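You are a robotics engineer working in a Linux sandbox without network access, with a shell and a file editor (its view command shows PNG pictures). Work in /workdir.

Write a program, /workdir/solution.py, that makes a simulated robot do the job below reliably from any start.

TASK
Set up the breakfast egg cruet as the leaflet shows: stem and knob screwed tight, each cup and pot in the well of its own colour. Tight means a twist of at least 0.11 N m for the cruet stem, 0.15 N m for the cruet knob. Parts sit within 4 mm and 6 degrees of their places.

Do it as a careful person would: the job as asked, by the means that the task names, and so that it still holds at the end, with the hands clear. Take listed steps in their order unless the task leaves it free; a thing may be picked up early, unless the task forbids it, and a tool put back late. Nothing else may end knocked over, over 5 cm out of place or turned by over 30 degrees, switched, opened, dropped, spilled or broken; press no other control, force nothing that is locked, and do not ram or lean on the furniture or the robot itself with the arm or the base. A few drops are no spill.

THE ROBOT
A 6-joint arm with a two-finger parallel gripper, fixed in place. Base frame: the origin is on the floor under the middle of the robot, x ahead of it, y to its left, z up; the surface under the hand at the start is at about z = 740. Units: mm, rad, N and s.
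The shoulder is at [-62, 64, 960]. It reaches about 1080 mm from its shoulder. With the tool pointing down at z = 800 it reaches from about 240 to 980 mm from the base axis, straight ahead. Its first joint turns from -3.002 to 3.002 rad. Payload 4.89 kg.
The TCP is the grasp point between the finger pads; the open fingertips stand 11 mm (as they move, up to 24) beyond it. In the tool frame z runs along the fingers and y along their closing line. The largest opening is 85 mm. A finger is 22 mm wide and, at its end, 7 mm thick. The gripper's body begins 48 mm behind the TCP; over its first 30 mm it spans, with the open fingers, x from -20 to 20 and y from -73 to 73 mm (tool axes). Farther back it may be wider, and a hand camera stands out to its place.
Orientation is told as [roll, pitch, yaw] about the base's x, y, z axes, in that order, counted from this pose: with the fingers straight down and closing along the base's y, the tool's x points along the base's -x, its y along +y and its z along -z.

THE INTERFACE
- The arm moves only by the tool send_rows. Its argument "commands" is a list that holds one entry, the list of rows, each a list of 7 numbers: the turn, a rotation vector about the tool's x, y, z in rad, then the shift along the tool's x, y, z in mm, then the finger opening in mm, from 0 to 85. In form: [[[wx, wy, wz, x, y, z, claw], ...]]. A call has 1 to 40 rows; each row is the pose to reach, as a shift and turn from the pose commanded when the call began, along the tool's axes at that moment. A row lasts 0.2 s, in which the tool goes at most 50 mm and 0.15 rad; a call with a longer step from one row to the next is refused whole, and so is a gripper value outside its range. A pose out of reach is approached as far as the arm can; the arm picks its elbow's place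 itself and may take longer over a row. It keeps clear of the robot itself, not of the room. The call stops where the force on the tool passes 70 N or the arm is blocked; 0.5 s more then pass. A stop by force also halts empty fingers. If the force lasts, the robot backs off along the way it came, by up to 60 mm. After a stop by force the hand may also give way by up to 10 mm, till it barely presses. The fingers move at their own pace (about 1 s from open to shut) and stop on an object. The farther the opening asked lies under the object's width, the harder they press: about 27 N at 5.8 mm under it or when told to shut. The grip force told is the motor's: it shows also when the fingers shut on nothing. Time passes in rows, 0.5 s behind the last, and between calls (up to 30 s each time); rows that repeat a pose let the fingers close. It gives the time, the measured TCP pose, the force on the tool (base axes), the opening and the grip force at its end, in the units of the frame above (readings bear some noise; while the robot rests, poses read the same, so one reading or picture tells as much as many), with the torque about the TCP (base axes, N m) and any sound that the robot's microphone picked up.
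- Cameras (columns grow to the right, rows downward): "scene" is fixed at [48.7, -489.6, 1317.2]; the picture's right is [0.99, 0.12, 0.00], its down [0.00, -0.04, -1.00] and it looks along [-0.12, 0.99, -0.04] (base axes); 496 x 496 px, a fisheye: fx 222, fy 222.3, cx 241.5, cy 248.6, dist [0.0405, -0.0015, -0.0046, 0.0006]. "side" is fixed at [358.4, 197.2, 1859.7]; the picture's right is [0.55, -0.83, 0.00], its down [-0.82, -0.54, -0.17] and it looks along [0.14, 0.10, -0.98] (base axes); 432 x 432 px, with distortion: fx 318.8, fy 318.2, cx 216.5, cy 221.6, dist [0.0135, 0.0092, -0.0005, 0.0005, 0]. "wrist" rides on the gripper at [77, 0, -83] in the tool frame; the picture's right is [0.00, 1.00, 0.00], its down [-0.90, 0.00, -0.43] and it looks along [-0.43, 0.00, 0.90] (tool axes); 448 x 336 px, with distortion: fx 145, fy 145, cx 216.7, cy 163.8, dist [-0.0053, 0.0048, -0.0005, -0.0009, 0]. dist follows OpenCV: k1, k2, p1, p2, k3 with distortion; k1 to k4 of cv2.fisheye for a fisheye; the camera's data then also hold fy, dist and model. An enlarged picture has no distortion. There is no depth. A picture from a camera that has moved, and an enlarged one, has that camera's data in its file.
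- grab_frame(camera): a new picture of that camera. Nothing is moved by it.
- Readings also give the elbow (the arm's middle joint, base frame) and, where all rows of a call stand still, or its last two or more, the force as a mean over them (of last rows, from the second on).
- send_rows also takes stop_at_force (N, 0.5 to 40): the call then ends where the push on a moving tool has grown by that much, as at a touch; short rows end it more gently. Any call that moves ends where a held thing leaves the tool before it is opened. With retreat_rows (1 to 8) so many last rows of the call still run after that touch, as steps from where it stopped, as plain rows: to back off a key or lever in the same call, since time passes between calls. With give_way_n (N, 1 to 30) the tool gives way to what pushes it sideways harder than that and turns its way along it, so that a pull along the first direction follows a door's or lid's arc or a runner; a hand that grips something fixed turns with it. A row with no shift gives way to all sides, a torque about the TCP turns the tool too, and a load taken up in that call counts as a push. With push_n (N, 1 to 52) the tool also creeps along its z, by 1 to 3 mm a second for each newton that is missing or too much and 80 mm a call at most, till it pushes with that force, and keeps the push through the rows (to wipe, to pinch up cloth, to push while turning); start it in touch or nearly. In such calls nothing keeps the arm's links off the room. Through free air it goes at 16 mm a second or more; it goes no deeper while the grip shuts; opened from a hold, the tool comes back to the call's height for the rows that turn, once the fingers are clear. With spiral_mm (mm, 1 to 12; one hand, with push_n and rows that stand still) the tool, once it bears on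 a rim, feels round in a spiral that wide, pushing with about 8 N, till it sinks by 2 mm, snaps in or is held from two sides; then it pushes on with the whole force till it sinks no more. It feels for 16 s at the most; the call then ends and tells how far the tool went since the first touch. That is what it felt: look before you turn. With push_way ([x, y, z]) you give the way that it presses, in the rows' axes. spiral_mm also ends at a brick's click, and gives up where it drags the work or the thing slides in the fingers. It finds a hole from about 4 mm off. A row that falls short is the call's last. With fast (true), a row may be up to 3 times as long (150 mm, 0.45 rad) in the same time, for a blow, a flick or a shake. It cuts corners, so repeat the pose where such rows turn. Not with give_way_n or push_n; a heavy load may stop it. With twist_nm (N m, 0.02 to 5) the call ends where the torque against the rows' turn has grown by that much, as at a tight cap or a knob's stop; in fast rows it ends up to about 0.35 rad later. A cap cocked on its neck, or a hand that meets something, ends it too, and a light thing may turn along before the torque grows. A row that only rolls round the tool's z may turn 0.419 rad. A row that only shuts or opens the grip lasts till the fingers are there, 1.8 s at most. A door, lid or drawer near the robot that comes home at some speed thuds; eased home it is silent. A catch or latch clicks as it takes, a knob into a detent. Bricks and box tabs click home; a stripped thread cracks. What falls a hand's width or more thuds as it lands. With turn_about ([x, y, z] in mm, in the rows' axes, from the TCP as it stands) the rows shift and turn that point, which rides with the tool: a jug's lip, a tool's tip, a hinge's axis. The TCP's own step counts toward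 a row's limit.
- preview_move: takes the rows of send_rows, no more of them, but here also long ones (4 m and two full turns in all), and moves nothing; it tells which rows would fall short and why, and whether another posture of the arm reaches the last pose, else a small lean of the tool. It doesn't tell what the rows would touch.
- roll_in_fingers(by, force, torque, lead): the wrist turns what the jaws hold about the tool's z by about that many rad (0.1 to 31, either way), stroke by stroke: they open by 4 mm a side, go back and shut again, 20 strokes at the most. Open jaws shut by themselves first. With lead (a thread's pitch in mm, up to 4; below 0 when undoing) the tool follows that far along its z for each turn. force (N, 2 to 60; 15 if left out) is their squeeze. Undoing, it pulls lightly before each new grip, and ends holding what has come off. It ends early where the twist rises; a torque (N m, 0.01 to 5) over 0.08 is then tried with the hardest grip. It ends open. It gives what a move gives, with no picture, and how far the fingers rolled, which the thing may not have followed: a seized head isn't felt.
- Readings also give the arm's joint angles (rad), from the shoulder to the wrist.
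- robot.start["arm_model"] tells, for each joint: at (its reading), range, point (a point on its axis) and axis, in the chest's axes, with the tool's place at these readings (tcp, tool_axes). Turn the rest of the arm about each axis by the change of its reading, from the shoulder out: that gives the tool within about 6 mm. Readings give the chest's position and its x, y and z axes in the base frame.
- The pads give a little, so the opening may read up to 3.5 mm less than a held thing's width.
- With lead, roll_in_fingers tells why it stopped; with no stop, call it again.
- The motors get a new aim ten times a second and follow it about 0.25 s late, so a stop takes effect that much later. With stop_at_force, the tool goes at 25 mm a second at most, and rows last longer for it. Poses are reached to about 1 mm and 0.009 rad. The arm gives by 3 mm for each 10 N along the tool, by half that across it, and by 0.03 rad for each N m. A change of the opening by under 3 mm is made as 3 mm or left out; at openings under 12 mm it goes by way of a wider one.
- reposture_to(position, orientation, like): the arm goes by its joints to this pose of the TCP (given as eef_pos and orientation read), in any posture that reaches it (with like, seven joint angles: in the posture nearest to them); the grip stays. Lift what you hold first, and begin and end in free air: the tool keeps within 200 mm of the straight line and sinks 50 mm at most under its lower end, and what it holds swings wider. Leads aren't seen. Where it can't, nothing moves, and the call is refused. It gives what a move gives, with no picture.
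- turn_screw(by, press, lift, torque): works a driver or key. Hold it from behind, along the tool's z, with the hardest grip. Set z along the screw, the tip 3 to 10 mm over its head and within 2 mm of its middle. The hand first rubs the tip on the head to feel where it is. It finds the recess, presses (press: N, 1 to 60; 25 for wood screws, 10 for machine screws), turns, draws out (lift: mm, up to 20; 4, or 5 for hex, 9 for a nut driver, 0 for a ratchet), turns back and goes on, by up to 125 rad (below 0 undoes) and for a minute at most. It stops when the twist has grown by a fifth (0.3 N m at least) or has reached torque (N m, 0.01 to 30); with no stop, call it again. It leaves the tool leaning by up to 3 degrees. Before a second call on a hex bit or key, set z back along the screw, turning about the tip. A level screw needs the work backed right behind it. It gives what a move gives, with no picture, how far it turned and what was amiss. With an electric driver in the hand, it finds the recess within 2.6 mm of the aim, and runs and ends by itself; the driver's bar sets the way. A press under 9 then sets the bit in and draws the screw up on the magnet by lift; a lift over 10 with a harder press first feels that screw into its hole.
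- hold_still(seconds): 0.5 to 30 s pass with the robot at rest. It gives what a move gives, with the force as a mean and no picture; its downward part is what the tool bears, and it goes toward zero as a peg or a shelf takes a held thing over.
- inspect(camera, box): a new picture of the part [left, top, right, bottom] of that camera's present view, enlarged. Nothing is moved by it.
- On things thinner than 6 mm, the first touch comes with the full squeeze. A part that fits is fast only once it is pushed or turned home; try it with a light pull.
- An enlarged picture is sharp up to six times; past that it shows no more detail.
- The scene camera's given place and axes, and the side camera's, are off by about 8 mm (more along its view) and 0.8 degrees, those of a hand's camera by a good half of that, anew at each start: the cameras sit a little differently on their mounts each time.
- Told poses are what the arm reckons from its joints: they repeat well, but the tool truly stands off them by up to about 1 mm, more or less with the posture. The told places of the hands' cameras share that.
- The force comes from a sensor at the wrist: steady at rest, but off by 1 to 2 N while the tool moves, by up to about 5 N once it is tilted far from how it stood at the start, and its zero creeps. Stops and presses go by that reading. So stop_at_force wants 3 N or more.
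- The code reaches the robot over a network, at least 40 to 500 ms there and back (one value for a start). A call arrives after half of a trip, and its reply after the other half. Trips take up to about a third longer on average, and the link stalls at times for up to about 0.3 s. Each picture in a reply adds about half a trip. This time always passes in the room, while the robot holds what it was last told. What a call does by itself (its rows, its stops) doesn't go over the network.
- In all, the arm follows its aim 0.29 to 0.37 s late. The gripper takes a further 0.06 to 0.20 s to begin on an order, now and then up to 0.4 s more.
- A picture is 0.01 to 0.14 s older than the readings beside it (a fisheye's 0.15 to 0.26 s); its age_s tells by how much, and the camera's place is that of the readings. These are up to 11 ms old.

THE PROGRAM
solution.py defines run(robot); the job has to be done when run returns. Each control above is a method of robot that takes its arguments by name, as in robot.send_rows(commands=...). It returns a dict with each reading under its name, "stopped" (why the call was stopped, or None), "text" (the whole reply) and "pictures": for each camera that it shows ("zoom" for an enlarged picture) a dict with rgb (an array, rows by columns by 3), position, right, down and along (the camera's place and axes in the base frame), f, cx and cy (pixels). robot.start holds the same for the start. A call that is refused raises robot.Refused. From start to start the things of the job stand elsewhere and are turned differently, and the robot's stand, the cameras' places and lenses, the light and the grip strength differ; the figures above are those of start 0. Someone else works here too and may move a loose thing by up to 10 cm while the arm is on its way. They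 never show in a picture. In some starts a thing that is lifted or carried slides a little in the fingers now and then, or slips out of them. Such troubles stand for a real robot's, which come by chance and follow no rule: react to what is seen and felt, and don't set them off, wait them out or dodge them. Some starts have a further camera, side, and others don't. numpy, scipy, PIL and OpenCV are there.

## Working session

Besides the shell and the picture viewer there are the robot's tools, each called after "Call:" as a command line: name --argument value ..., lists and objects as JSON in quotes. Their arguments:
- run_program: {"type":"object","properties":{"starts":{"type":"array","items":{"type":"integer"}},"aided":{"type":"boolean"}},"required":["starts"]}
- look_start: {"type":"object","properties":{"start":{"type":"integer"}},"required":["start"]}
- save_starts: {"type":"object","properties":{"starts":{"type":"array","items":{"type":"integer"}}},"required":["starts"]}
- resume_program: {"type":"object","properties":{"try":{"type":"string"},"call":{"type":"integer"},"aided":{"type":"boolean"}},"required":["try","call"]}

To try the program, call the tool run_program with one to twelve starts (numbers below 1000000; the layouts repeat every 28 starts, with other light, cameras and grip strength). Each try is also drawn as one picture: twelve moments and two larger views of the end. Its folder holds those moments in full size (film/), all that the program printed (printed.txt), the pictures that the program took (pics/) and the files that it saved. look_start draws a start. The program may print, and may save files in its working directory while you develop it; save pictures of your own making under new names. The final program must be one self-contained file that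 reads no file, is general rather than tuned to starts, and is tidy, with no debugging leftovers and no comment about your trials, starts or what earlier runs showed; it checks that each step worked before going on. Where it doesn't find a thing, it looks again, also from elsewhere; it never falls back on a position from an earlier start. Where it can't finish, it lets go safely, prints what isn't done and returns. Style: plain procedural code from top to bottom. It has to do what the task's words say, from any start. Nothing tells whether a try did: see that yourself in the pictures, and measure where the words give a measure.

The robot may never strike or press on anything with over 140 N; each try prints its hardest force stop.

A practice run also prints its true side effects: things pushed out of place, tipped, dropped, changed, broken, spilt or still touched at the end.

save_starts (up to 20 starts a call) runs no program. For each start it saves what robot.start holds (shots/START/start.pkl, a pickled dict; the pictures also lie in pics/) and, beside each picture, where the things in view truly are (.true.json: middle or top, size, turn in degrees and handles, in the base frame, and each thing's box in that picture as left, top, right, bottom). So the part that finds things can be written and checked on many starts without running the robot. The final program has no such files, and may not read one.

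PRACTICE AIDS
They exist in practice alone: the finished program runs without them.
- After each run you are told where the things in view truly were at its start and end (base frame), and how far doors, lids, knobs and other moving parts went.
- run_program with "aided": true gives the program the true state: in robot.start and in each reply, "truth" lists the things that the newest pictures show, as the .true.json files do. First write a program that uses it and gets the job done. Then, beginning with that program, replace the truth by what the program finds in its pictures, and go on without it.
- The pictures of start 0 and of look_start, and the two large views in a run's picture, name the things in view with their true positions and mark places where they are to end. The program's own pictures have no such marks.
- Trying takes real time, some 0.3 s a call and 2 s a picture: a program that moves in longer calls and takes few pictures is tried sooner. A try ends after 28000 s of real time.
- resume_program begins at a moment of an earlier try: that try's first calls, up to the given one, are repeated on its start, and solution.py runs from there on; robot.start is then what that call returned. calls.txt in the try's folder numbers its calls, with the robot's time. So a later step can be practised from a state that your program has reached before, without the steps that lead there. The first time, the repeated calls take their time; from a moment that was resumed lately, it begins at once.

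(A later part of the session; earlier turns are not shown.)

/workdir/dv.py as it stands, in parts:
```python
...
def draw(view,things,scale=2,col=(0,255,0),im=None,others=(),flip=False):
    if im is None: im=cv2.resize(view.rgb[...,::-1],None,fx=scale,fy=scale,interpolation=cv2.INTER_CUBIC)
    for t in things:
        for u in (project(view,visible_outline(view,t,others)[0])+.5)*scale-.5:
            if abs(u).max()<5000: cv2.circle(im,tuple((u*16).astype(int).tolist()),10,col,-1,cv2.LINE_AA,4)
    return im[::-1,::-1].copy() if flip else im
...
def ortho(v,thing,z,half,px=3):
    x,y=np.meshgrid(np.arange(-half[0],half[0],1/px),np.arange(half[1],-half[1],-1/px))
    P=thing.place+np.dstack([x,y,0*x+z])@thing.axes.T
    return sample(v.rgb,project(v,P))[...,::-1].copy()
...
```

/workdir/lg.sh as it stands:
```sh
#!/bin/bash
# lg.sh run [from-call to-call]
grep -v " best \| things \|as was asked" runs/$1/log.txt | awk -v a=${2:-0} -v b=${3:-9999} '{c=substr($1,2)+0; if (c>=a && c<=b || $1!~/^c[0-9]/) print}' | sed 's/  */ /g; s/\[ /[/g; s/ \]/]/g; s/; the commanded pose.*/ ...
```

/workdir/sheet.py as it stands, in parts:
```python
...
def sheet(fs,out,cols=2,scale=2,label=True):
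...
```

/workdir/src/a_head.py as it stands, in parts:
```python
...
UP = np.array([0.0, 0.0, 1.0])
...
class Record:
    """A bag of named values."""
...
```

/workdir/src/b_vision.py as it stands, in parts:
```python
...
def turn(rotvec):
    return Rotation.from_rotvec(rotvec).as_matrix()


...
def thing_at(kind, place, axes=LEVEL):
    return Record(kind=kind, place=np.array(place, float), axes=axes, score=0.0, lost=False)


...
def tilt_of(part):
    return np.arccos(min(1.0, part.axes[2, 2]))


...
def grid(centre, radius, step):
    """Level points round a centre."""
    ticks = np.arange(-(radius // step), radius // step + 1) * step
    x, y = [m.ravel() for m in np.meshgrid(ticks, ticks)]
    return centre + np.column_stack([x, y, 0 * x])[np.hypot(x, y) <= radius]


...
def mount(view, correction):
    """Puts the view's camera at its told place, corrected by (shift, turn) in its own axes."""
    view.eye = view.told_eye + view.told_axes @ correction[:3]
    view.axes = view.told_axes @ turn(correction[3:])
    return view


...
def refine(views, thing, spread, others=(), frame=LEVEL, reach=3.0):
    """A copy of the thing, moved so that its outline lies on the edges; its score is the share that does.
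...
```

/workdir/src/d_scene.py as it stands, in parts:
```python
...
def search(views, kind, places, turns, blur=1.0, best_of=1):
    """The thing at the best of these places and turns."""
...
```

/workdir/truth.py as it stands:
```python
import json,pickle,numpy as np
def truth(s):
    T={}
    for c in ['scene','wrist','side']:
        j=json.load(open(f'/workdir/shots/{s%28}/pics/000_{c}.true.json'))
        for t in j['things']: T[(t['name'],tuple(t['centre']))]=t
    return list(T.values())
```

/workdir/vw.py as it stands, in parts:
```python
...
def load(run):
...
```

```bash
cd /workdir && python3 score.py 020; ./lg.sh 020_start75; for s in 60 63 65 68 69 71 72 76 77 79 80; do grep -h "^c[0-9]* t[0-9]* base " runs/020_start$s/log.txt | cut -c1-150; done
```

```text
020_start60 BAD ring1 1.0 t0 y1 | cup4 1.2 t0 | egg4 291.9 t0 | spoon4 169.7 t102 y0,-1,-2,-14 | pot2 75.8 t129
020_start63 BAD ring1 0.0 t0 y0 | cup4 1.7 t0 | egg4 1.7 t0 | spoon4 1.1 t0 y-180,0,-2,-3 | pot2 1.2 t0
020_start65 ok  ring1 1.0 t0 y-1 | cup4 0.8 t0 | egg4 1.5 t0 | spoon4 2.0 t0 y0,0,-3,-4 | pot2 1.1 t0
020_start68 BAD ring1 1.4 t0 y2 | cup4 13.9 t91 | egg4 320.1 t5 | spoon4 172.0 t0 y1,0,-3,-170 | pot2 1.2 t0
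020_start69 BAD ring1 1.4 t0 y1 | cup4 1.2 t0 | egg4 350.0 t0 | spoon4 2.6 t0 y1,0,-5,-2 | pot2 0.8 t0
020_start71 BAD ring1 1.0 t0 y-1 | cup4 379.6 t180 | egg4 193.9 t0 | spoon4 17.2 t17 y0,-16,-3,25 | pot2 1.4 t0
020_start72 ok  ring1 0.0 t0 y2 | cup4 1.2 t0 | egg4 0.4 t0 | spoon4 1.9 t0 y2,1,-4,-4 | pot2 0.7 t0
020_start75 BAD ring1 296.8 t0 y38 | cup4 442.9 t0 | egg4 455.6 t0 | spoon4 349.2 t0 y109,109,109,109 | pot2 351.8 t0
020_start76 ok  ring1 0.0 t0 y-2 | cup4 1.8 t0 | egg4 1.6 t0 | spoon4 2.4 t0 y-2,1,1,0 | pot2 0.6 t0
020_start77 BAD ring1 0.0 t0 y1 | cup4 1.7 t0 | egg4 1.7 t0 | spoon4 87.6 t87 y0,-119,28,0 | pot2 0.9 t0
020_start79 BAD ring1 0.0 t0 y1 | cup4 1.4 t0 | egg4 1.4 t0 | spoon4 264.6 t80 y1,1,-56,116 | pot2 1.0 t0
020_start80 BAD ring1 1.0 t0 y4 | cup4 66.7 t107 | egg4 401.7 t0 | spoon4 117.5 t87 y-1,1,-120,-1 | pot2 1.4 t0
c22 t47 base <base [626.8 283.3 740] yaw 25.3 s 0.34> 0.61 [0.3 -2.43 3.39 -0.02 -0.01 0] 
c48 t109 base <base [628.4 281.4 740] yaw 26.2 s 0.39> 0.63 [-3.29 2.49 9.66 0 0 -0.01] 
c70 t160 base <base [627.5 284.2 740] yaw 25.4 s 0.36> 0.62 [0.83 -0.25 4.86 -0.01 -0.01 0] 
c97 t227 base <base [627.3 282.6 740] yaw 26.0 s 0.34> 0.80 [-3.29 2.88 3.69 -0.01 0.01 0] 
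c97 t227 STOPPED the cruet base was not found 
c97 t227 end; real seconds 495.89 cpu 20.20 
c21 t41 base <base [504.8 275.8 740. ] yaw 36.9 s 0.92> 0.19 [ 3.21  4.89  0.56 -0.01  0.01  0.01] 
c21 t48 base <base [540.8 210.5 740. ] yaw 46.4 s 0.93> 0.15 [-2.46 -3.67 -5.67 -0.    0.    0.  ] 
c21 t46 base <base [431.6 332.7 740. ] yaw 150.4 s 0.90> 0.21 [ 0.2  -1.52 -1.16  0.01 -0.   -0.01] 
c21 t42 base <base [563.7 311.5 740. ] yaw 47.3 s 0.91> 0.17 [ 0.14  4.63  1.31  0.   -0.    0.  ] 
c21 t41 base <base [498.7 -47.2 740. ] yaw 116.8 s 0.93> 0.09 [ 0.23 -1.54  3.63  0.    0.   -0.  ] 
c21 t46 base <base [517.3 308.2 740. ] yaw 137.9 s 0.93> 0.17 [ 0.4   2.24 -2.17 -0.    0.01 -0.  ] 
c22 t45 base <base [551.1 320.3 740. ] yaw 37.0 s 0.91> 0.19 [ 2.82 -0.23 -1.56 -0.   -0.   -0.  ] 
c21 t44 base <base [549.6 275.5 740. ] yaw 32.0 s 0.93> 0.10 [ 0.33 -0.26 -3.01 -0.01  0.01 -0.  ] 
c21 t48 base <base [580.9 285.1 740. ] yaw 48.3 s 0.93> 0.12 [-2.7   1.45  3.04 -0.    0.01 -0.  ] 
c21 t40 base <base [471.5 325.3 740. ] yaw 64.9 s 0.93> 0.13 [-1.69  0.75  0.09  0.01  0.    0.  ] 
c22 t48 base <base [582.9 280.2 740. ] yaw 42.0 s 0.94> 0.13 [-1.09 -0.04  1.83 -0.    0.    0.01] 
```

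```bash
cd /workdir && for s in 60 63 65 68 69 71 72 76 77 79 80; do echo "== $s"; grep -h "INJECTED\|STUCK\|LOST\|SLID\|BAD GRIP\|touched on\|NOTE FAILED\|plan " runs/020_start$s/log.txt | sed 's/  */ /g' | cut -c1-130 | grep -v "LOST"; done
```

```text
== 60
c53 t116 plan {np.int64(10): np.str_('lower'), np.int64(16): np.str_('travel'), np.int64(7): np.str_('travel'), np.int64(1): np.st
c90 t284 INJECTED travel ring [732.78 277.93 937.65] 0.00 
c137 t373 hold knob 25.20 0.23 [-0. 0.2 0. ] 0.55 [-0. 0.8 1. ] SLID #17 
c155 t396 hold knob 25.20 0.53 [ 0. -0.1 0. ] 0.56 [ 0. -0.1 0.4] SLID #21 
c164 t408 hold knob 25.20 0.30 [-0. -0. 0.] 0.59 [-0. -0.3 -0.6] SLID #23 
c181 t429 hold knob 25.20 0.43 [-0. -0.1 0. ] 0.56 [ 0. -0. 0.7] SLID #27 
c208 t463 hold knob 25.20 0.25 [0. 0. 0.] 0.57 [-0. -0.1 -0.7] SLID #33 
c217 t475 hold knob 25.20 0.43 [0. 0.2 0. ] 0.54 [-0. 0.3 0.5] SLID #35 
c243 t515 hold knob 25.20 0.36 [-0. -0.4 0. ] 0.62 [-0. -0.7 -0.4] SLID #41 
c264 t551 hold knob 25.20 0.18 [ 0. -0. 0.] 0.50 [0. 0.6 1.9] SLID #44 
c304 t779 hold red cup 49.60 0.27 [-0. 0. 0.] 0.42 [-0. 0.1 5.2] SLID #48 | true-seen [-1. 0.8 0.7] tilt 0 yaw 134.0
c351 t862 hold green cup 49.60 0.31 [0. 0.1 0. ] 0.38 [ 0. -0.3 2.5] SLID #58 | true-seen [ 0.3 -0.1 2.2] tilt 1 yaw 88.0
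c396 t948 INJECTED travel white pot [538.21 306.67 925.41] 0.00 
c561 t1483 STUCK white pot it was not found 
c720 t1943 STUCK green cup it was not found 
c852 t2378 STUCK green cup it was not found 
c985 t2821 STUCK green cup it was not found 
c1049 t3029 STUCK white pot the hand has no room there 
c1049 t3029 STUCK white pot the hand has no room there 
c1064 t3061 hold black pot 31.60 0.67 [ 0. -0.2 0. ] 0.69 [ 0. -0.1 -0.3] SLID #189 | true-seen [-1. 0.3 -0.3] tilt 0 yaw 174.0
c1086 t3098 hold egg 41.20 0.48 [-0. -0.1 0. ] 0.90 [ 0. -0.2 1.4] SLID #194 | true-seen [-0.4 0.5 1.4] tilt 0 yaw -138.0
c1227 t3386 INJECTED travel spoon [476.46 254.29 886.31] 0.00 
c1256 t3480 STUCK spoon the arm does not get where it should 
c1323 t3554 STUCK spoon the arm does not get where it should 
c1327 t3558 STUCK spoon the arm does not get where it should 
== 63
c50 t126 plan {np.int64(8): np.str_('travel'), np.int64(13): np.str_('travel'), np.int64(1): np.str_('travel'), np.int64(11): np.s
c89 t305 INJECTED travel ring [845.97 275.54 938.03] 0.00 
c137 t405 hold knob 25.60 0.60 [-0. -0.1 0. ] 0.63 [-0. -0.1 0.2] SLID #17 
c158 t447 hold knob 25.60 0.44 [0. 0.1 0. ] 0.58 [ 0. 0.1 -0.7] SLID #20 
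c195 t685 hold red cup 50.00 0.50 [-0. 0. 0.] 0.56 [ 0. -0.1 -0.9] SLID #24 | true-seen [ 0.5 -0.6 -0.8] tilt 0 yaw 11.0
c239 t774 hold green cup 50.00 0.54 [-0. 0.2 0. ] 0.54 [0. 0.3 0.3] SLID #34 | true-seen [0.1 0.5 0.7] tilt 0 yaw -19.0
c301 t899 BAD GRIP black pot 0.00 None 
c326 t956 INJECTED travel black pot [338.81 304.26 824.82] 0.00 
c345 t1001 hold black pot 31.20 0.45 [0. 0.2 0. ] 0.69 [-0. 0.2 0.9] SLID #57 | true-seen [-0.9 -0.2 1.7] tilt 90 yaw 119.0
c443 t1219 hold egg 42.00 0.68 [0. 0.1 0. ] 0.70 [-0. 0.1 -0.8] SLID #78 | true-seen [-1. 0.1 -0.6] tilt 0 yaw 138.0
c469 t1270 INJECTED travel egg [440.89 89.61 855.21] 0.00 
c708 t2117 STUCK egg it was not found 
c848 t2483 hold egg 40.70 0.07 [-0. -0.1 0. ] 0.45 [ 0. 0.2 -2.3] SLID #184 | true-seen [-0.4 -0. -2.1] tilt 1 yaw -71.0
c898 t2594 hold egg 42.00 0.88 [0. 0. 0.] 0.92 [ 0. -0. 0.6] SLID #195 | true-seen [ 0.4 -0.6 -0.3] tilt 0 yaw -101.0
c924 t2667 INJECTED travel spoon [347.42 428.65 916.9 ] 0.00 
c946 t2723 hold spoon 6.40 0.19 [0.2 0.2 0. ] 0.34 [-0. 1.7 21. ] SLID #203 | true-seen [ 0.6 1.8 16.6] tilt 2 yaw -117.0
== 65
c51 t126 plan {np.int64(1): np.str_('lift'), np.int64(9): np.str_('travel'), np.int64(10): np.str_('travel'), np.int64(6): np.str_
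c55 t138 hold stem 22.00 0.73 [0. 0.2 0. ] 0.78 [0. 0.2 1.4] SLID #3 
c63 t151 hold stem 22.00 0.78 [0. 0.1 0. ] 0.79 [-0. 0.1 0.8] SLID #5 
c125 t359 INJECTED lift ring [817.1 363.47 796.95] 0.00 
c175 t466 hold knob 24.80 0.31 [0. 0.3 0. ] 0.51 [0. 0.7 0.7] SLID #25 
c276 t838 INJECTED lift blue cup [541.7 495.26 804.9 ] 0.00 
c364 t1048 hold black pot 31.30 0.61 [ 0. -0.1 0. ] 0.65 [ 0. -0.1 -0.3] SLID #64 | true-seen [-0.5 -0.4 -0.2] tilt 0 yaw 148.0
c388 t1098 INJECTED travel egg [504.13 344.29 884.92] 0.00 
c426 t1214 hold egg 40.90 0.04 [-0. 0. 0.] 0.49 [-0. -0.2 -2.3] SLID #78 | true-seen [-0.2 -1.2 -2.1] tilt 1 yaw 24.0
c454 t1279 hold egg 41.90 0.53 [ 0. -0. 0.] 0.83 [-0. 0.1 0.9] SLID #84 | true-seen [-0.1 -0.9 1.1] tilt 0 yaw 144.0
c480 t1331 INJECTED travel egg [403.48 405.58 841.56] 0.00 
c503 t1388 hold egg 41.20 0.44 [-0. 0. 0.] 0.47 [-0. -0.1 2.6] SLID #92 | true-seen [-0.4 -0.7 2.1] tilt 0 yaw -138.0
c525 t1434 hold egg 40.90 0.64 [-0. -0.1 0. ] 0.89 [ 0. -0.2 0.9] SLID #97 | true-seen [-0.4 -0.6 1.1] tilt 0 yaw 74.0
== 68
c51 t116 plan {np.int64(4): np.str_('travel'), np.int64(0): np.str_('travel'), np.int64(16): np.str_('travel'), np.int64(11): np.s
c55 t124 INJECTED travel stem [718.38 5.17 825.53] 0.00 
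c138 t388 hold knob 25.20 0.13 [0. 0. 0.] 0.57 [ 0. -0.2 4.1] SLID #17 
c170 t608 BAD GRIP red cup 0.00 None 
c233 t757 INJECTED travel yellow cup [626.1 333.13 926.21] 0.00 
c243 t775 STUCK yellow cup the hand has no room there 
c263 t803 STUCK yellow cup the hand has no room there 
c263 t803 STUCK yellow cup the hand has no room there 
c390 t1044 STUCK egg the green cup is not where it was 
c495 t1228 hold spoon 5.20 0.73 [-0.2 1.3 0. ] 0.75 [-0.6 1.4 2.9] SLID #98 | true-seen [-0.6 0.3 1. ] tilt 0 yaw 137.0
c561 t1368 INJECTED travel spoon [466.95 410. 885.9 ] 0.00 
c629 t1516 BAD GRIP spoon 21.60 None 
c653 t1594 STUCK spoon the hand has no room there 
c710 t1645 STUCK spoon the hand has no room there 
== 69
c51 t115 plan {np.int64(11): np.str_('lower'), np.int64(5): np.str_('lower'), np.int64(2): np.str_('travel'), np.int64(3): np.str_
c113 t340 INJECTED travel knob [435.01 -49.36 908.95] 0.00 
c150 t437 hold knob 25.50 0.27 [ 0. -0.3 0. ] 0.81 [ 0. -0.4 -0.9] SLID #20 
c254 t666 hold knob 26.00 0.41 [-0. 0.6 0. ] 0.63 [0. 0.8 0.6] SLID #40 
c292 t901 hold red cup 50.10 0.46 [-0. -0.1 0. ] 0.54 [-0. -0.3 -0.9] SLID #44 | true-seen [ 1.3 -0.1 -0.7] tilt 0 yaw 109.0
c298 t910 INJECTED lower red cup [428.72 -17.72 826.78] 0.00 
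c345 t1006 hold green cup 50.10 0.57 [ 0. -0.1 0. ] 0.60 [0. 0.2 0.4] SLID #54 | true-seen [ 0.7 -1.1 0.3] tilt 0 yaw -36.0
c351 t1015 INJECTED lower green cup [518.78 28.29 826.3 ] 0.00 
c376 t1070 hold blue cup 50.10 0.61 [-0. 0.5 0. ] 0.68 [-0. 0.5 -0.4] SLID #59 | true-seen [-0.4 0.2 -0.1] tilt 0 yaw -180.0
c531 t1425 hold black pot 31.90 0.63 [-0. -0.1 0. ] 0.67 [ 0. -0.1 -0.3] SLID #95 | true-seen [-1. 0.1 0.1] tilt 2 yaw 61.0
c580 t1525 hold egg 38.90 0.42 [-0. -0.1 0. ] 0.53 [ 0. 0.1 -0.7] SLID #106 | true-seen [-0.8 0.6 -0.3] tilt 2 yaw -81.0
c667 t1688 BAD GRIP egg 38.90 None 
c741 t1914 BAD GRIP egg 37.50 None 
c789 t2054 BAD GRIP egg 38.10 None 
c927 t2499 STUCK egg the arm does not get where it should 
c1102 t2956 STUCK egg the arm does not get where it should 
== 71
c52 t126 plan {np.int64(6): np.str_('travel'), np.int64(3): np.str_('travel'), np.int64(5): np.str_('travel'), np.int64(16): np.st
c56 t137 hold stem 22.10 0.72 [-0. 0.2 0. ] 0.82 [-0. 0.3 -1. ] SLID #3 
c119 t364 hold knob 25.20 0.21 [0. 0. 0.] 0.41 [-0. 0.4 -1.2] SLID #12 
c167 t607 INJECTED travel red cup [441.25 310.83 788.25] 0.00 
c217 t712 INJECTED travel green cup [508.16 384.28 861.02] 0.00 
c350 t1165 STUCK green cup it was not found 
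c508 t1675 STUCK green cup it was not found 
c638 t2128 STUCK green cup it was not found 
c655 t2170 INJECTED travel blue cup [285.25 504.79 885.36] 0.00 
c798 t2651 STUCK blue cup it was not found 
c962 t3169 STUCK blue cup it was not found 
c1105 t3660 STUCK blue cup it was not found 
c1167 t3784 hold egg 41.60 0.57 [0. 0. 0.] 0.90 [-0. 0.2 1.2] SLID #198 | true-seen [0.3 0.4 1.4] tilt 0 yaw 149.0
c1279 t4064 STUCK spoon the hand has no room there 
c1316 t4096 STUCK spoon the hand has no room there 
c1316 t4096 STUCK spoon the hand has no room there 
c1353 t4184 INJECTED travel spoon [492.58 282.26 885.8 ] 0.00 
== 72
c54 t123 plan {np.int64(9): np.str_('travel'), np.int64(15): np.str_('travel'), np.int64(5): np.str_('travel'), np.int64(4): np.st
c94 t302 hold ring 24.00 0.58 [0. 0.2 0. ] 0.62 [0. 0.3 0.6] SLID #7 | true-seen [-1. -0.8 1.1] tilt 0 yaw -142.0
c120 t348 hold knob 25.20 0.48 [ 0. -0.3 0. ] 0.50 [ 0. -0.5 -0.5] SLID #12 
c182 t613 INJECTED lift yellow cup [332.75 525.4 801.38] 0.00 
c230 t712 INJECTED travel green cup [627.21 315.23 788.62] 0.00 
c254 t762 hold blue cup 49.60 0.52 [ 0. -0.3 0. ] 0.57 [-0. -0.1 0.4] SLID #34 | true-seen [-1.6 -0.7 0.8] tilt 0 yaw 70.0
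c301 t850 hold black pot 31.60 0.63 [-0. -0.1 0. ] 0.74 [-0. 0. 0.5] SLID #44 | true-seen [-1.8 -0.7 0.8] tilt 1 yaw -145.0
c325 t895 INJECTED travel egg [660.13 236.9 855.23] 0.00 
c410 t1090 hold egg 42.00 0.70 [0. 0.1 0. ] 0.74 [-0. 0.1 -0.6] SLID #68 | true-seen [ 0.4 -0.7 -0.4] tilt 1 yaw 129.0
c435 t1137 hold egg 42.00 0.86 [-0. -0. 0.] 0.88 [-0. -0.1 0.5] SLID #73 | true-seen [-0. -1.3 0.2] tilt 0 yaw -16.0
c507 t1305 INJECTED travel spoon [398.98 236.85 885.3 ] 0.00 
== 76
c53 t122 plan {np.int64(6): np.str_('travel'), np.int64(8): np.str_('travel'), np.int64(9): np.str_('travel'), np.int64(13): np.st
c57 t133 hold stem 21.30 0.64 [-0. 0.1 0. ] 0.81 [0. 0.1 4.2] SLID #3 
c85 t287 BAD GRIP ring 0.00 None 
c134 t380 hold knob 25.20 0.49 [-0. 0. 0.] 0.76 [0. 0.2 0.7] SLID #16 
c155 t420 hold knob 25.20 0.33 [0. 0.1 0. ] 0.60 [0. 0.3 0.9] SLID #19 
c287 t825 INJECTED travel blue cup [575.39 475.17 884.85] 0.00 
c377 t1041 hold white pot 31.50 0.70 [-0. 0. 0.] 0.83 [0. 0.2 0.8] SLID #65 | true-seen [-1. -0.4 1.4] tilt 0 yaw -100.0
c402 t1086 INJECTED travel black pot [591.74 437.33 825.5 ] 0.00 
c441 t1192 hold black pot 30.80 0.32 [ 0. -0.4 0. ] 0.36 [-0. -0.2 -0.6] SLID #78 | true-seen [-0.9 -0.6 0.6] tilt 92 yaw -44.0
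c467 t1247 hold black pot 30.80 0.32 [ 0. -0.1 0. ] 0.49 [-0. 0.1 -1.6] SLID #83 | true-seen [-0.6 0.1 -0.8] tilt 89 yaw -54.0
c547 t1410 INJECTED travel egg [468.26 110.76 884.95] 0.00 
c629 t1589 hold egg 40.90 0.63 [0. 0. 0.] 0.91 [-0. 0.2 1. ] SLID #114 | true-seen [-0.8 1. 1.2] tilt 1 yaw -48.0
c679 t1681 hold egg 41.30 0.74 [ 0. -0. 0.] 0.92 [ 0. -0.2 0.9] SLID #124 | true-seen [-0.6 0.2 0.8] tilt 0 yaw -19.0
c723 t1782 INJECTED travel spoon [405.12 522.52 915.1 ] 0.00 
== 77
c53 t132 plan {np.int64(14): np.str_('travel'), np.int64(2): np.str_('travel'), np.int64(8): np.str_('travel'), np.int64(15): np.s
c92 t321 hold ring 23.50 0.60 [ 0. -0. 0.] 0.61 [-0. 0.1 0.5] SLID #7 | true-seen [ 0.2 -0.8 0.8] tilt 0 yaw 139.0
c118 t372 INJECTED travel knob [745.74 231.56 937.73] 0.00 
c198 t630 STUCK knob the hand has no room there 
c212 t657 STUCK knob the hand has no room there 
c212 t657 STUCK knob the hand has no room there 
c227 t692 hold red cup 49.50 0.51 [-0. 0.1 0. ] 0.65 [-0. -0. -1.] SLID #43 | true-seen [0.3 0.5 0. ] tilt 0 yaw 47.0
c252 t746 hold yellow cup 49.50 0.39 [0. 0.1 0. ] 0.39 [0. 0. 2.] SLID #48 | true-seen [-1.1 0.4 -0.3] tilt 2 yaw 49.0
c274 t791 hold green cup 49.50 0.54 [ 0. -0.1 0. ] 0.55 [-0. 0.1 0.4] SLID #53 | true-seen [0.8 0.1 0.7] tilt 1 yaw -82.0
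c297 t841 hold blue cup 49.50 0.25 [-0. -0. 0.] 0.49 [0. 0.1 7.4] SLID #58 | true-seen [-0.2 0.2 0.7] tilt 0 yaw -62.0
c342 t932 INJECTED travel black pot [354.85 544.4 854.93] 0.00 
c385 t1036 hold black pot 31.70 0.24 [-0. 0.2 0. ] 0.31 [0. 0.3 1.2] SLID #76 | true-seen [-0.2 1.3 2.8] tilt 1 yaw 97.0
c472 t1251 hold egg 41.60 0.79 [0. 0.1 0. ] 0.82 [-0. 0.2 0.3] SLID #96 | true-seen [ 0.4 0.4 -0.3] tilt 0 yaw 94.0
c516 t1340 hold egg 42.00 0.66 [-0. 0.1 0. ] 0.76 [-0. 0. -0.8] SLID #106 | true-seen [ 1.7 -0.3 -0.3] tilt 1 yaw 41.0
c587 t1512 INJECTED travel spoon [554.45 306.23 886.5 ] 0.00 
c596 t1532 STUCK spoon the hand has no room there 
c642 t1572 STUCK spoon the hand has no room there 
c642 t1572 STUCK spoon the hand has no room there 
c655 t1617 INJECTED travel spoon [556.09 258.99 885.3 ] 0.00 
c743 t1925 BAD GRIP spoon 0.00 None 
c793 t2091 BAD GRIP spoon 0.00 None 
c874 t2383 STUCK spoon the hand has no room there 
c936 t2471 STUCK spoon the hand has no room there 
c947 t2503 hold spoon 5.30 0.67 [-0.4 0.3 0. ] 0.70 [-0.5 0.1 0.5] SLID #221 | true-seen [ 0.5 -0. -1. ] tilt 0 yaw 48.0
== 79
c53 t114 plan {np.int64(15): np.str_('lower'), np.int64(4): np.str_('lift'), np.int64(2): np.str_('travel'), np.int64(16): np.str_
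c57 t125 hold stem 22.00 0.82 [ 0. -0.1 0. ] 0.85 [ 0. -0.1 -1.1] SLID #3 
c121 t324 INJECTED travel knob [688.4 416.7 823.58] 0.00 
c206 t520 hold knob 25.50 0.37 [0. 0.2 0. ] 0.56 [-0. 0.2 0.4] SLID #28 
c233 t578 hold knob 25.50 0.37 [-0. -0.5 0. ] 0.51 [ 0. -0.7 -0.5] SLID #34 
c269 t790 hold red cup 49.90 0.55 [-0. -0.2 0. ] 0.63 [-0. -0. 0.4] SLID #38 | true-seen [-0.4 -0.3 0.6] tilt 0 yaw -40.0
c294 t832 INJECTED lift yellow cup [306.43 759.43 792.78] 0.00 
c318 t882 hold yellow cup 49.50 0.38 [-0. -0. 0.] 0.57 [ 0. 0.1 -0.8] SLID #48 | true-seen [-0.4 -0. -0.7] tilt 0 yaw 87.0
c340 t922 hold green cup 49.50 0.53 [-0. -0.1 0. ] 0.53 [-0. 0. 0.5] SLID #53 | true-seen [0.5 0.1 0.3] tilt 0 yaw 37.0
c430 t1079 hold egg 41.60 0.58 [ 0. -0. 0.] 0.75 [ 0. -0.2 0.8] SLID #73 | true-seen [-0.4 -0.9 0.4] tilt 0 yaw -111.0
c510 t1256 STUCK egg there is no clear way for the arm 
c591 t1372 hold egg 41.60 0.35 [-0. 0. 0.] 0.88 [-0. -0.1 1.3] SLID #113 | true-seen [0.6 0.2 0.6] tilt 1 yaw -150.0
c616 t1416 hold egg 41.10 0.38 [ 0. -0. 0.] 0.78 [-0. -0. -1.5] SLID #118 | true-seen [-1.5 0.3 -2. ] tilt 0 yaw 139.0
c719 t1620 INJECTED lower spoon [455.58 292.86 921.3 ] 0.00 
c741 t1669 INJECTED travel spoon [506.75 329.02 946.8 ] 0.00 
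c798 t1821 BAD GRIP spoon 0.00 None 
c823 t1892 STUCK spoon the hand has no room there 
c903 t1982 STUCK spoon the hand has no room there 
c903 t1982 STUCK spoon the hand has no room there 
== 80
c54 t130 plan {np.int64(13): np.str_('travel'), np.int64(6): np.str_('travel'), np.int64(5): np.str_('travel'), np.int64(3): np.st
c120 t363 hold knob 25.90 0.48 [-0. -0.5 0. ] 0.63 [-0. -0.7 -0.5] SLID #12 
c157 t596 INJECTED travel red cup [461.09 189.79 925.36] 0.00 
c308 t1121 STUCK red cup it was not found 
c476 t1678 STUCK red cup it was not found 
c623 t2210 STUCK red cup it was not found 
c645 t2260 hold yellow cup 49.60 0.32 [-0. -0.1 0. ] 0.39 [-0. -0.1 4.3] SLID #116 | true-seen [ 0.8 -0.7 0.5] tilt 3 yaw 42.0
c669 t2306 INJECTED travel green cup [380.15 694.19 824.47] 0.00 
c732 t2462 INJECTED travel blue cup [443. 297.92 884.56] 0.00 
c898 t2904 hold black pot 31.80 0.65 [0. 0.1 0. ] 0.81 [0. 0. 0.5] SLID #172 | true-seen [-0.6 -0.3 0.5] tilt 1 yaw 111.0
c920 t2946 hold egg 42.20 0.62 [-0. -0.1 0. ] 0.79 [-0. -0.3 0.6] SLID #177 | true-seen [ 0.1 -0.9 0.7] tilt 1 yaw 126.0
c992 t3106 INJECTED travel spoon [401.4 566.28 915.7 ] 0.00 
c1101 t3364 STUCK spoon the hand has no room there 
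c1147 t3392 STUCK spoon the hand has no room there 
c1147 t3392 STUCK spoon the hand has no room there 
```

```bash
cd /workdir && ls runs/020_start75 runs/020_start75/pics | head -80; cat vw.py; cat vw2.py; cat sheet.py
```

```text
runs/020_start75:
calls.txt
film
film.png
full.txt
log.txt
pics
printed.txt
solution.py
truths.txt
views.pkl

runs/020_start75/pics:
000_scene.json
000_scene.png
000_side.json
000_side.png
000_wrist.json
000_wrist.png
002_zoom.json
002_zoom.png
003_zoom.json
003_zoom.png
007_zoom.json
007_zoom.png
010_zoom.json
010_zoom.png
013_zoom.json
013_zoom.png
015_zoom.json
015_zoom.png
018_zoom.json
018_zoom.png
020_zoom.json
020_zoom.png
023_zoom.json
023_zoom.png
027_zoom.json
027_zoom.png
032_zoom.json
032_zoom.png
033_zoom.json
033_zoom.png
037_zoom.json
037_zoom.png
038_zoom.json
038_zoom.png
041_zoom.json
041_zoom.png
043_zoom.json
043_zoom.png
046_zoom.json
046_zoom.png
048_zoom.json
048_zoom.png
051_zoom.json
051_zoom.png
053_zoom.json
053_zoom.png
056_zoom.json
056_zoom.png
060_zoom.json
060_zoom.png
064_zoom.json
064_zoom.png
065_zoom.json
065_zoom.png
069_zoom.json
069_zoom.png
072_zoom.json
072_zoom.png
074_zoom.json
074_zoom.png
077_zoom.json
077_zoom.png
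079_zoom.json
079_zoom.png
082_zoom.json
082_zoom.png
084_zoom.json
from dv import *
def load(run):
    out={}
    with open(f'/workdir/runs/{run}/views.pkl','rb') as f:
        while True:
            try: k,args,v,t,things,pose,gap,tr=pickle.load(f)
            except Exception: break
            v=Record(**v); v.rgb=cv2.imdecode(v.rgb,-1); v.free=cv2.imdecode(v.free,-1)
            out[k]=Record(k=k,what=args[0],name=args[1],view=v,thing=Record(lost=False,**t),things=[Record(**{"lost":False,**x}) for x in things],pose=pose,gap=gap,truth=tr)
    return out
if __name__=='__main__':
    ims=[]
    for a in sys.argv[1:]:
        run,ks=a.split(':'); L=load(run)
        for k in ks.split(','):
            r=L[int(k)]; im=draw(r.view,[r.thing],1,flip=True); cv2.putText(im,'%s #%s %s'%(run[4:],k,r.what),(4,14),0,.5,(0,255,255),1); ims.append(im)
    sheet(ims,'v/a.png',min(4,len(ims)),.85 if len(ims)>3 else 1)
from vw import *
# vw2.py scale cols run:k,k ...  (overlay drawn thin)
sc=float(sys.argv[1]); cols=int(sys.argv[2]); ims=[]
for a in sys.argv[3:]:
    run,ks=a.split(':'); L=load(run)
    for k in ks.split(','):
        r=L[int(k)]; v=r.view
        uv=project(v,visible_outline(v,r.thing,())[0]); c=(uv.min(0)+uv.max(0))/2; h=max(np.ptp(uv,axis=0).max()/2+12,40)
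        z=sc/(2*h); M=np.array([[-z,0,sc/2+z*c[0]],[0,-z,sc/2+z*c[1]]])
        im=cv2.warpAffine(v.rgb[...,::-1].copy(),M,(int(sc),int(sc)),flags=cv2.INTER_CUBIC)
        for u in (uv@M[:,:2].T+M[:,2])[::2]: cv2.circle(im,tuple((u*16).astype(int).tolist()),12,(0,255,0),-1,cv2.LINE_AA,4)
        cv2.putText(im,'%s #%s %s'%(run[9:],k,r.what),(4,14),0,.5,(0,255,255),1); ims.append(im)
sheet(ims,'v/a.png',cols,1)
import sys,cv2,numpy as np,glob
def sheet(fs,out,cols=2,scale=2,label=True):
    ims=[]
    for f in fs:
        im=cv2.imread(f) if isinstance(f,str) else f
        im=cv2.resize(im,None,fx=scale,fy=scale,interpolation=cv2.INTER_CUBIC if scale>1 else cv2.INTER_AREA)
        if label and isinstance(f,str): cv2.putText(im,f.split('/')[-1][:-4],(5,18),0,0.55,(0,255,255),1)
        ims.append(im)
    H=max(i.shape[0] for i in ims); W=max(i.shape[1] for i in ims)
    rows=(len(ims)+cols-1)//cols
    S=np.zeros((rows*H,cols*W,3),np.uint8)
    for k,i in enumerate(ims):
        S[k//cols*H:k//cols*H+i.shape[0],k%cols*W:k%cols*W+i.shape[1]]=i
    cv2.imwrite(out,S)
if __name__=='__main__':
    sheet(sys.argv[4:],sys.argv[1],int(sys.argv[2]),float(sys.argv[3]))
```

```bash
cd /workdir && P=runs/020_start75/pics; python3 sheet.py v/a.png 4 0.85 $P/000_wrist.png $P/002_zoom.png $P/003_zoom.png $P/007_zoom.png $P/010_zoom.png $P/013_zoom.png $P/015_zoom.png $P/018_zoom.png $P/020_zoom.png $P/023_zoom.png $P/027_zoom.png $P/000_side.png; head -24 runs/020_start75/calls.txt | cut -c1-150; cat dv.py
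```

```text
1 3.2 s send_rows
2 3.5 s inspect
3 3.9 s inspect
4 11.2 s send_rows
5 13.6 s send_rows
6 13.9 s inspect
7 17.8 s send_rows
8 18.0 s inspect
9 22.9 s send_rows
10 23.1 s inspect
11 25.6 s send_rows
12 25.9 s inspect
13 30.6 s send_rows
14 30.8 s inspect
15 35.5 s send_rows
16 35.8 s inspect
17 38.2 s send_rows
18 38.5 s inspect
19 43.6 s send_rows
20 44.7 s send_rows
21 45.0 s inspect
22 47.2 s send_rows
23 53.1 s send_rows
24 56.7 s send_rows
import glob,pickle,json,time,sys
src=''.join(open(f).read() for f in sorted(glob.glob('/workdir/src/*.py')))
def note(*a,**k): pass
exec(compile(src,'solution_src','exec'))
from truth import truth
from sheet import sheet
np.set_printoptions(suppress=True,linewidth=200,precision=2)
def draw(view,things,scale=2,col=(0,255,0),im=None,others=(),flip=False):
    if im is None: im=cv2.resize(view.rgb[...,::-1],None,fx=scale,fy=scale,interpolation=cv2.INTER_CUBIC)
    for t in things:
        for u in (project(view,visible_outline(view,t,others)[0])+.5)*scale-.5:
            if abs(u).max()<5000: cv2.circle(im,tuple((u*16).astype(int).tolist()),10,col,-1,cv2.LINE_AA,4)
    return im[::-1,::-1].copy() if flip else im
def shots(run): return {n:p for n,p,*_ in pickle.load(open(f'/workdir/runs/{run}/shots.pkl','rb'))}
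def views(run,c=np.zeros(6),gap=85):
    return {n:make_view(Record(pose=np.array(pos),axes=Rotation.from_euler('xyz',ori).as_matrix()@np.diag([-1.,1,-1]),gap=gap,correction=c),p) for n,p,pos,ori in pickle.load(open(f'/workdir/runs/{run}/shots.pkl','rb')) if n!='grip'}
def ortho(v,thing,z,half,px=3):
    x,y=np.meshgrid(np.arange(-half[0],half[0],1/px),np.arange(half[1],-half[1],-1/px))
    P=thing.place+np.dstack([x,y,0*x+z])@thing.axes.T
    return sample(v.rgb,project(v,P))[...,::-1].copy()
def survey_run(s): return sorted(glob.glob(f'/workdir/runs/01[012]_start{s}'))[-1].split('/')[-1]
```

View /workdir/v/a.png

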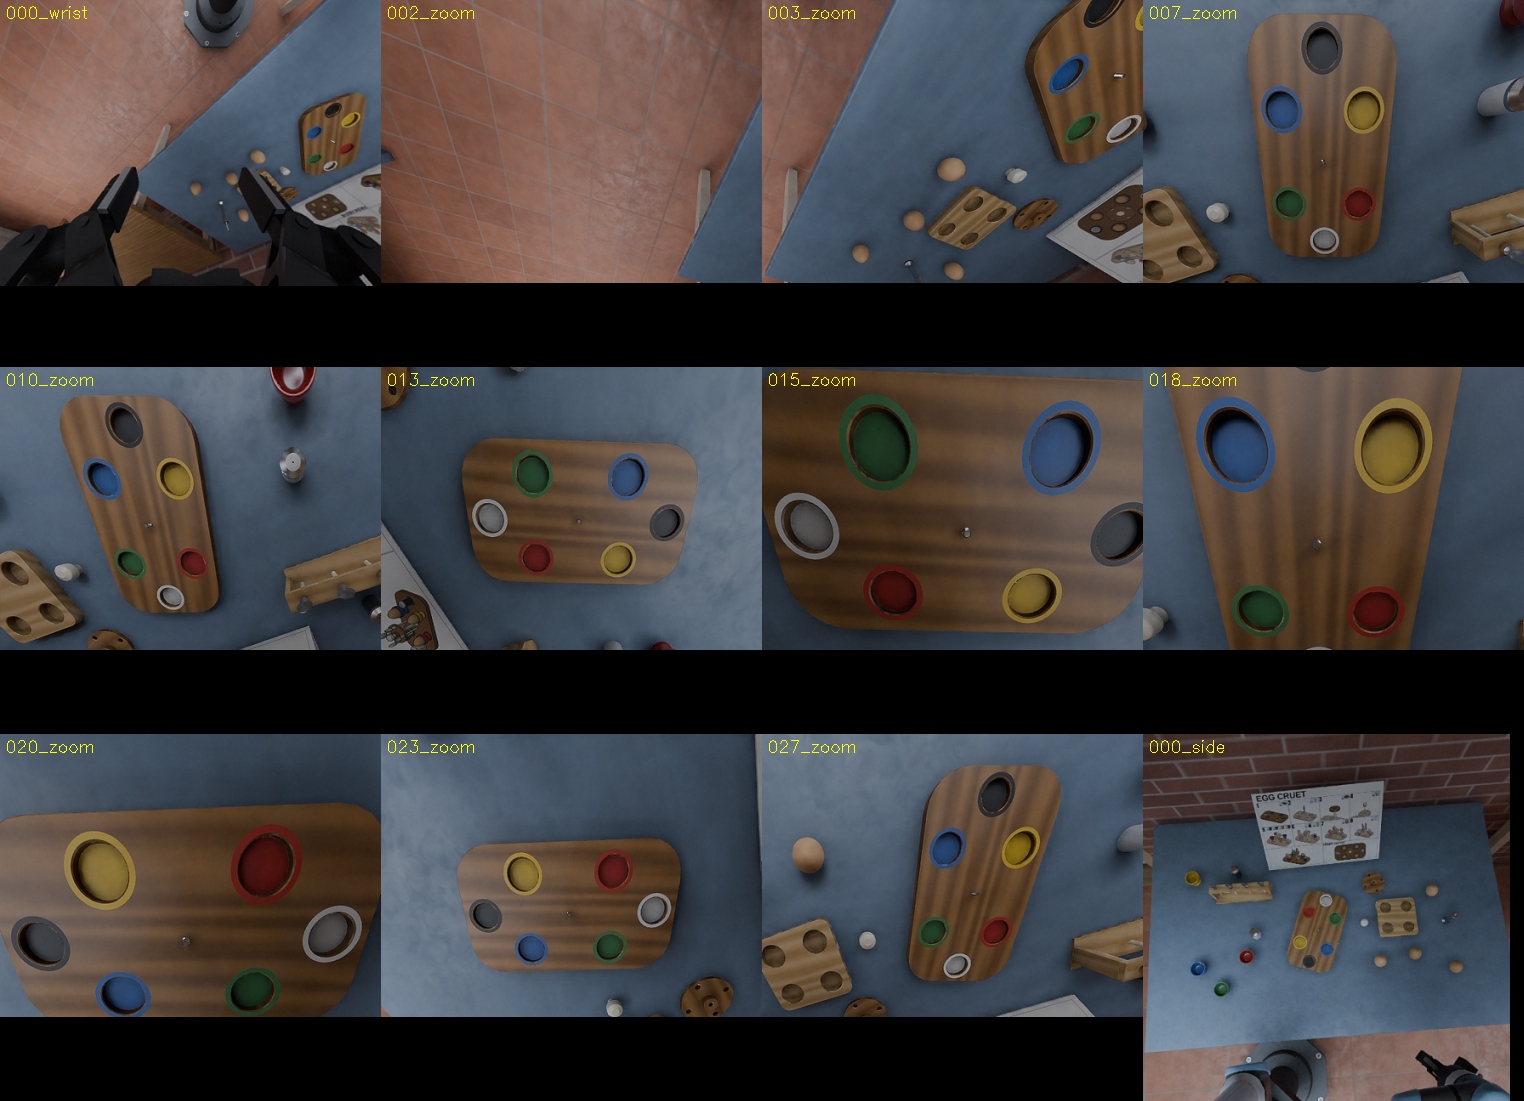

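```bash
cd /workdir && cat runs/020_start75/pics/007_zoom.json; echo; cat runs/020_start75/pics/000_wrist.json; echo; cat runs/020_start76/pics/007_zoom.json; echo;  cat runs/020_start76/pics/000_wrist.json; echo; sed -n 5,8p runs/020_start75/full.txt | cut -c1-700; head -3 runs/020_start75/truths.txt | cut -c1-400
```

```text
{"position": [592.0, 282.3, 1083.3], "right": [-0.4379, 0.8991, 0.0021], "down": [0.8119, 0.3944, 0.4305], "along": [0.3862, 0.1902, -0.9026], "f": 257.1, "cx": 222.9, "cy": 289.5, "age_s": 0.038}
{"position": [436.1, -217.2, 1147.5], "right": [-0.0037, 1.0, -0.001], "down": [0.9035, 0.0037, 0.4286], "along": [0.4286, 0.0007, -0.9035], "f": 145.0, "cx": 216.7, "cy": 163.8, "fy": 145.0, "dist": [-0.0053, 0.0048, -0.0005, -0.0009, 0], "model": "radial", "age_s": 0.031}

{"position": [305.3, 346.9, 1068.7], "right": [0.0017, 1.0, -0.0001], "down": [0.9022, -0.0016, 0.4313], "along": [0.4313, -0.0008, -0.9022], "f": 145.0, "cx": 216.7, "cy": 163.8, "fy": 145.0, "dist": [-0.0053, 0.0048, -0.0005, -0.0009, 0], "model": "radial", "age_s": 0.022}
5 send_rows {'commands': (7, [-0.0, 0.0, -0.0, 1.29, 0.5, 150.1, 85.0])} -> time_s: 13.6 | eef_pos: [661.6, 316.2, 1000.5] | orientation: [0.002, 0.0, 0.452] | wrist_force: [-0.1, -0.2, 0.1] | mean force: [0.29, -0.1, -0.15] | ft_torque: [0.03, -0.01, 0.02] | finger_gap: 85.2 | gripper_force: 0.1 | joint angles: [0.284, 0.456, 0.0, 1.372, 1.827, 1.569, -0.168] | elbow: [237.1, 59.0, 1342.1] | joints allow a turn about the tool's z of: [3.142, -2.793] | chest position: [0.0, 0.1, 960.0] | chest axes: [[1.0, 0.0, 0.0], [0.0, 1.0, 0.0], [0.0, 0.0, 1.0]]
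6 inspect {'camera': 'wrist', 'box': [92, 0, 342, 188]} -> 1.77 times; it has an f, cx and cy of its own
7 send_rows {'commands': (14, [0.0, -0.0, 0.01, -1.84, 200.57, -39.1, 85.0])} -> time_s: 17.8 | eef_pos: [576.8, 498.2, 1040.1] | orientation: [0.0, -0.001, 0.443] | wrist_force: [0.5, 0.1, 0.1] | mean force: [0.11, 0.12, -0.06] | ft_torque: [0.0, 0.06, 0.0] | finger_gap: 85.2 | gripper_force: 0.0 | joint angles: [0.579, 0.531, 0.0, 1.154, 1.686, 1.571, 0.136] | elbow: [236.2, 123.9, 1326.1] | joints allow a turn about the tool's z of: [2.793, -3.142] | chest position: [0.0, 0.1, 960.0] | chest axes: [[1.0, 0.0, 0.0], [0.0, 1.0, 0.0], [0.0, 0.0, 1.0]]
8 inspect {'camera': 'wrist', 'box': [22, 0, 272, 188]} -> 1.78 times; it has an f, cx and cy of its own
1 [('cruet base', [627.0, 282.0, 755.0], 0, -154.0), ('spoon ring', [901.0, 245.0, 750.0], 0, -26.0), ('red egg cup', [392.0, 404.0, 763.0], 0, 7.0), ('boiled egg', [843.0, -170.0, 768.0], 0, 60.0), ('egg spoon', [498.0, 641.0, 812.0], 0, -45.0), ('yellow egg cup', [473.0, 755.0, 763.0], 0, -162.0), ('boiled egg', [688.0, 42.0, 768.0], 0, -79.0), ('egg spoon', [536.0, 603.0, 812.0], 0, -45.0), ('g
2 [('cruet base', [627.0, 282.0, 755.0], 0, -154.0), ('spoon ring', [901.0, 245.0, 750.0], 0, -26.0), ('red egg cup', [392.0, 404.0, 763.0], 0, 7.0), ('boiled egg', [843.0, -170.0, 768.0], 0, 60.0), ('egg spoon', [498.0, 641.0, 812.0], 0, -45.0), ('yellow egg cup', [473.0, 755.0, 763.0], 0, -162.0), ('boiled egg', [688.0, 42.0, 768.0], 0, -79.0), ('egg spoon', [536.0, 603.0, 812.0], 0, -45.0), ('g
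3 [('cruet base', [627.0, 282.0, 755.0], 0, -154.0), ('spoon ring', [901.0, 245.0, 750.0], 0, -26.0), ('red egg cup', [392.0, 404.0, 763.0], 0, 7.0), ('boiled egg', [843.0, -170.0, 768.0], 0, 60.0), ('egg spoon', [498.0, 641.0, 812.0], 0, -45.0), ('yellow egg cup', [473.0, 755.0, 763.0], 0, -162.0), ('boiled egg', [688.0, 42.0, 768.0], 0, -79.0), ('egg spoon', [536.0, 603.0, 812.0], 0, -45.0), ('gcat: runs/020_start76/pics/007_zoom.json: No such file or directory
```

```bash
cd /workdir && cat >> dv.py <<'E'
def pic(run,k,c=np.zeros(6)):
    f=f'/workdir/runs/{run}/pics/{k:03d}_zoom'
    p=json.load(open(f+'.json')); p['rgb']=cv2.imread(f+'.png')[...,::-1].copy()
    left,_,right=np.linalg.svd(np.column_stack([p["right"],p["down"],p["along"]]))
    v=Record(rgb=p['rgb'],f=float(p['f']),centre=np.array([p['cx'],p['cy']],float),told_eye=np.array(p['position'],float),told_axes=left@right)
    v.free=np.zeros(v.rgb.shape[:2],np.uint8); v.free[3:-3,3:-3]=255
    return mount(v,c)
E
cat > t20.py <<'E'
from dv import *
run='020_start75'
V=[pic(run,k) for k in (7,10,13,15,18,20,23,27)]
base=thing_at('base',[627,282,740],turn(np.radians(26)*UP))
ims=[]
for v in V[:3]:
    w=search([v],'wells',grid(base.place,20,2),[base.axes],2.0)
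    for s in ([4,4,4,0,0,.02],[2,2,4,.02,.02,.02]): w=refine([v],w,s)
    print(w.place,w.score,np.degrees(tilt_of(w)))
    w.kind='base'
    ims.append(ortho(v,base,18,(160,100),2.4))
    ims.append(draw(v,[w],1.7))
sheet(ims[:4],'v/a.png',2,1)
E
python3 t20.py
```

```text
[620.   282.82 739.73] 0.48548064 0.27485195633426024
[621.3  273.52 742.17] 0.52655125 0.08585713678058467
[624.88 274.05 735.9 ] 0.47513202 0.1283985610795834
```

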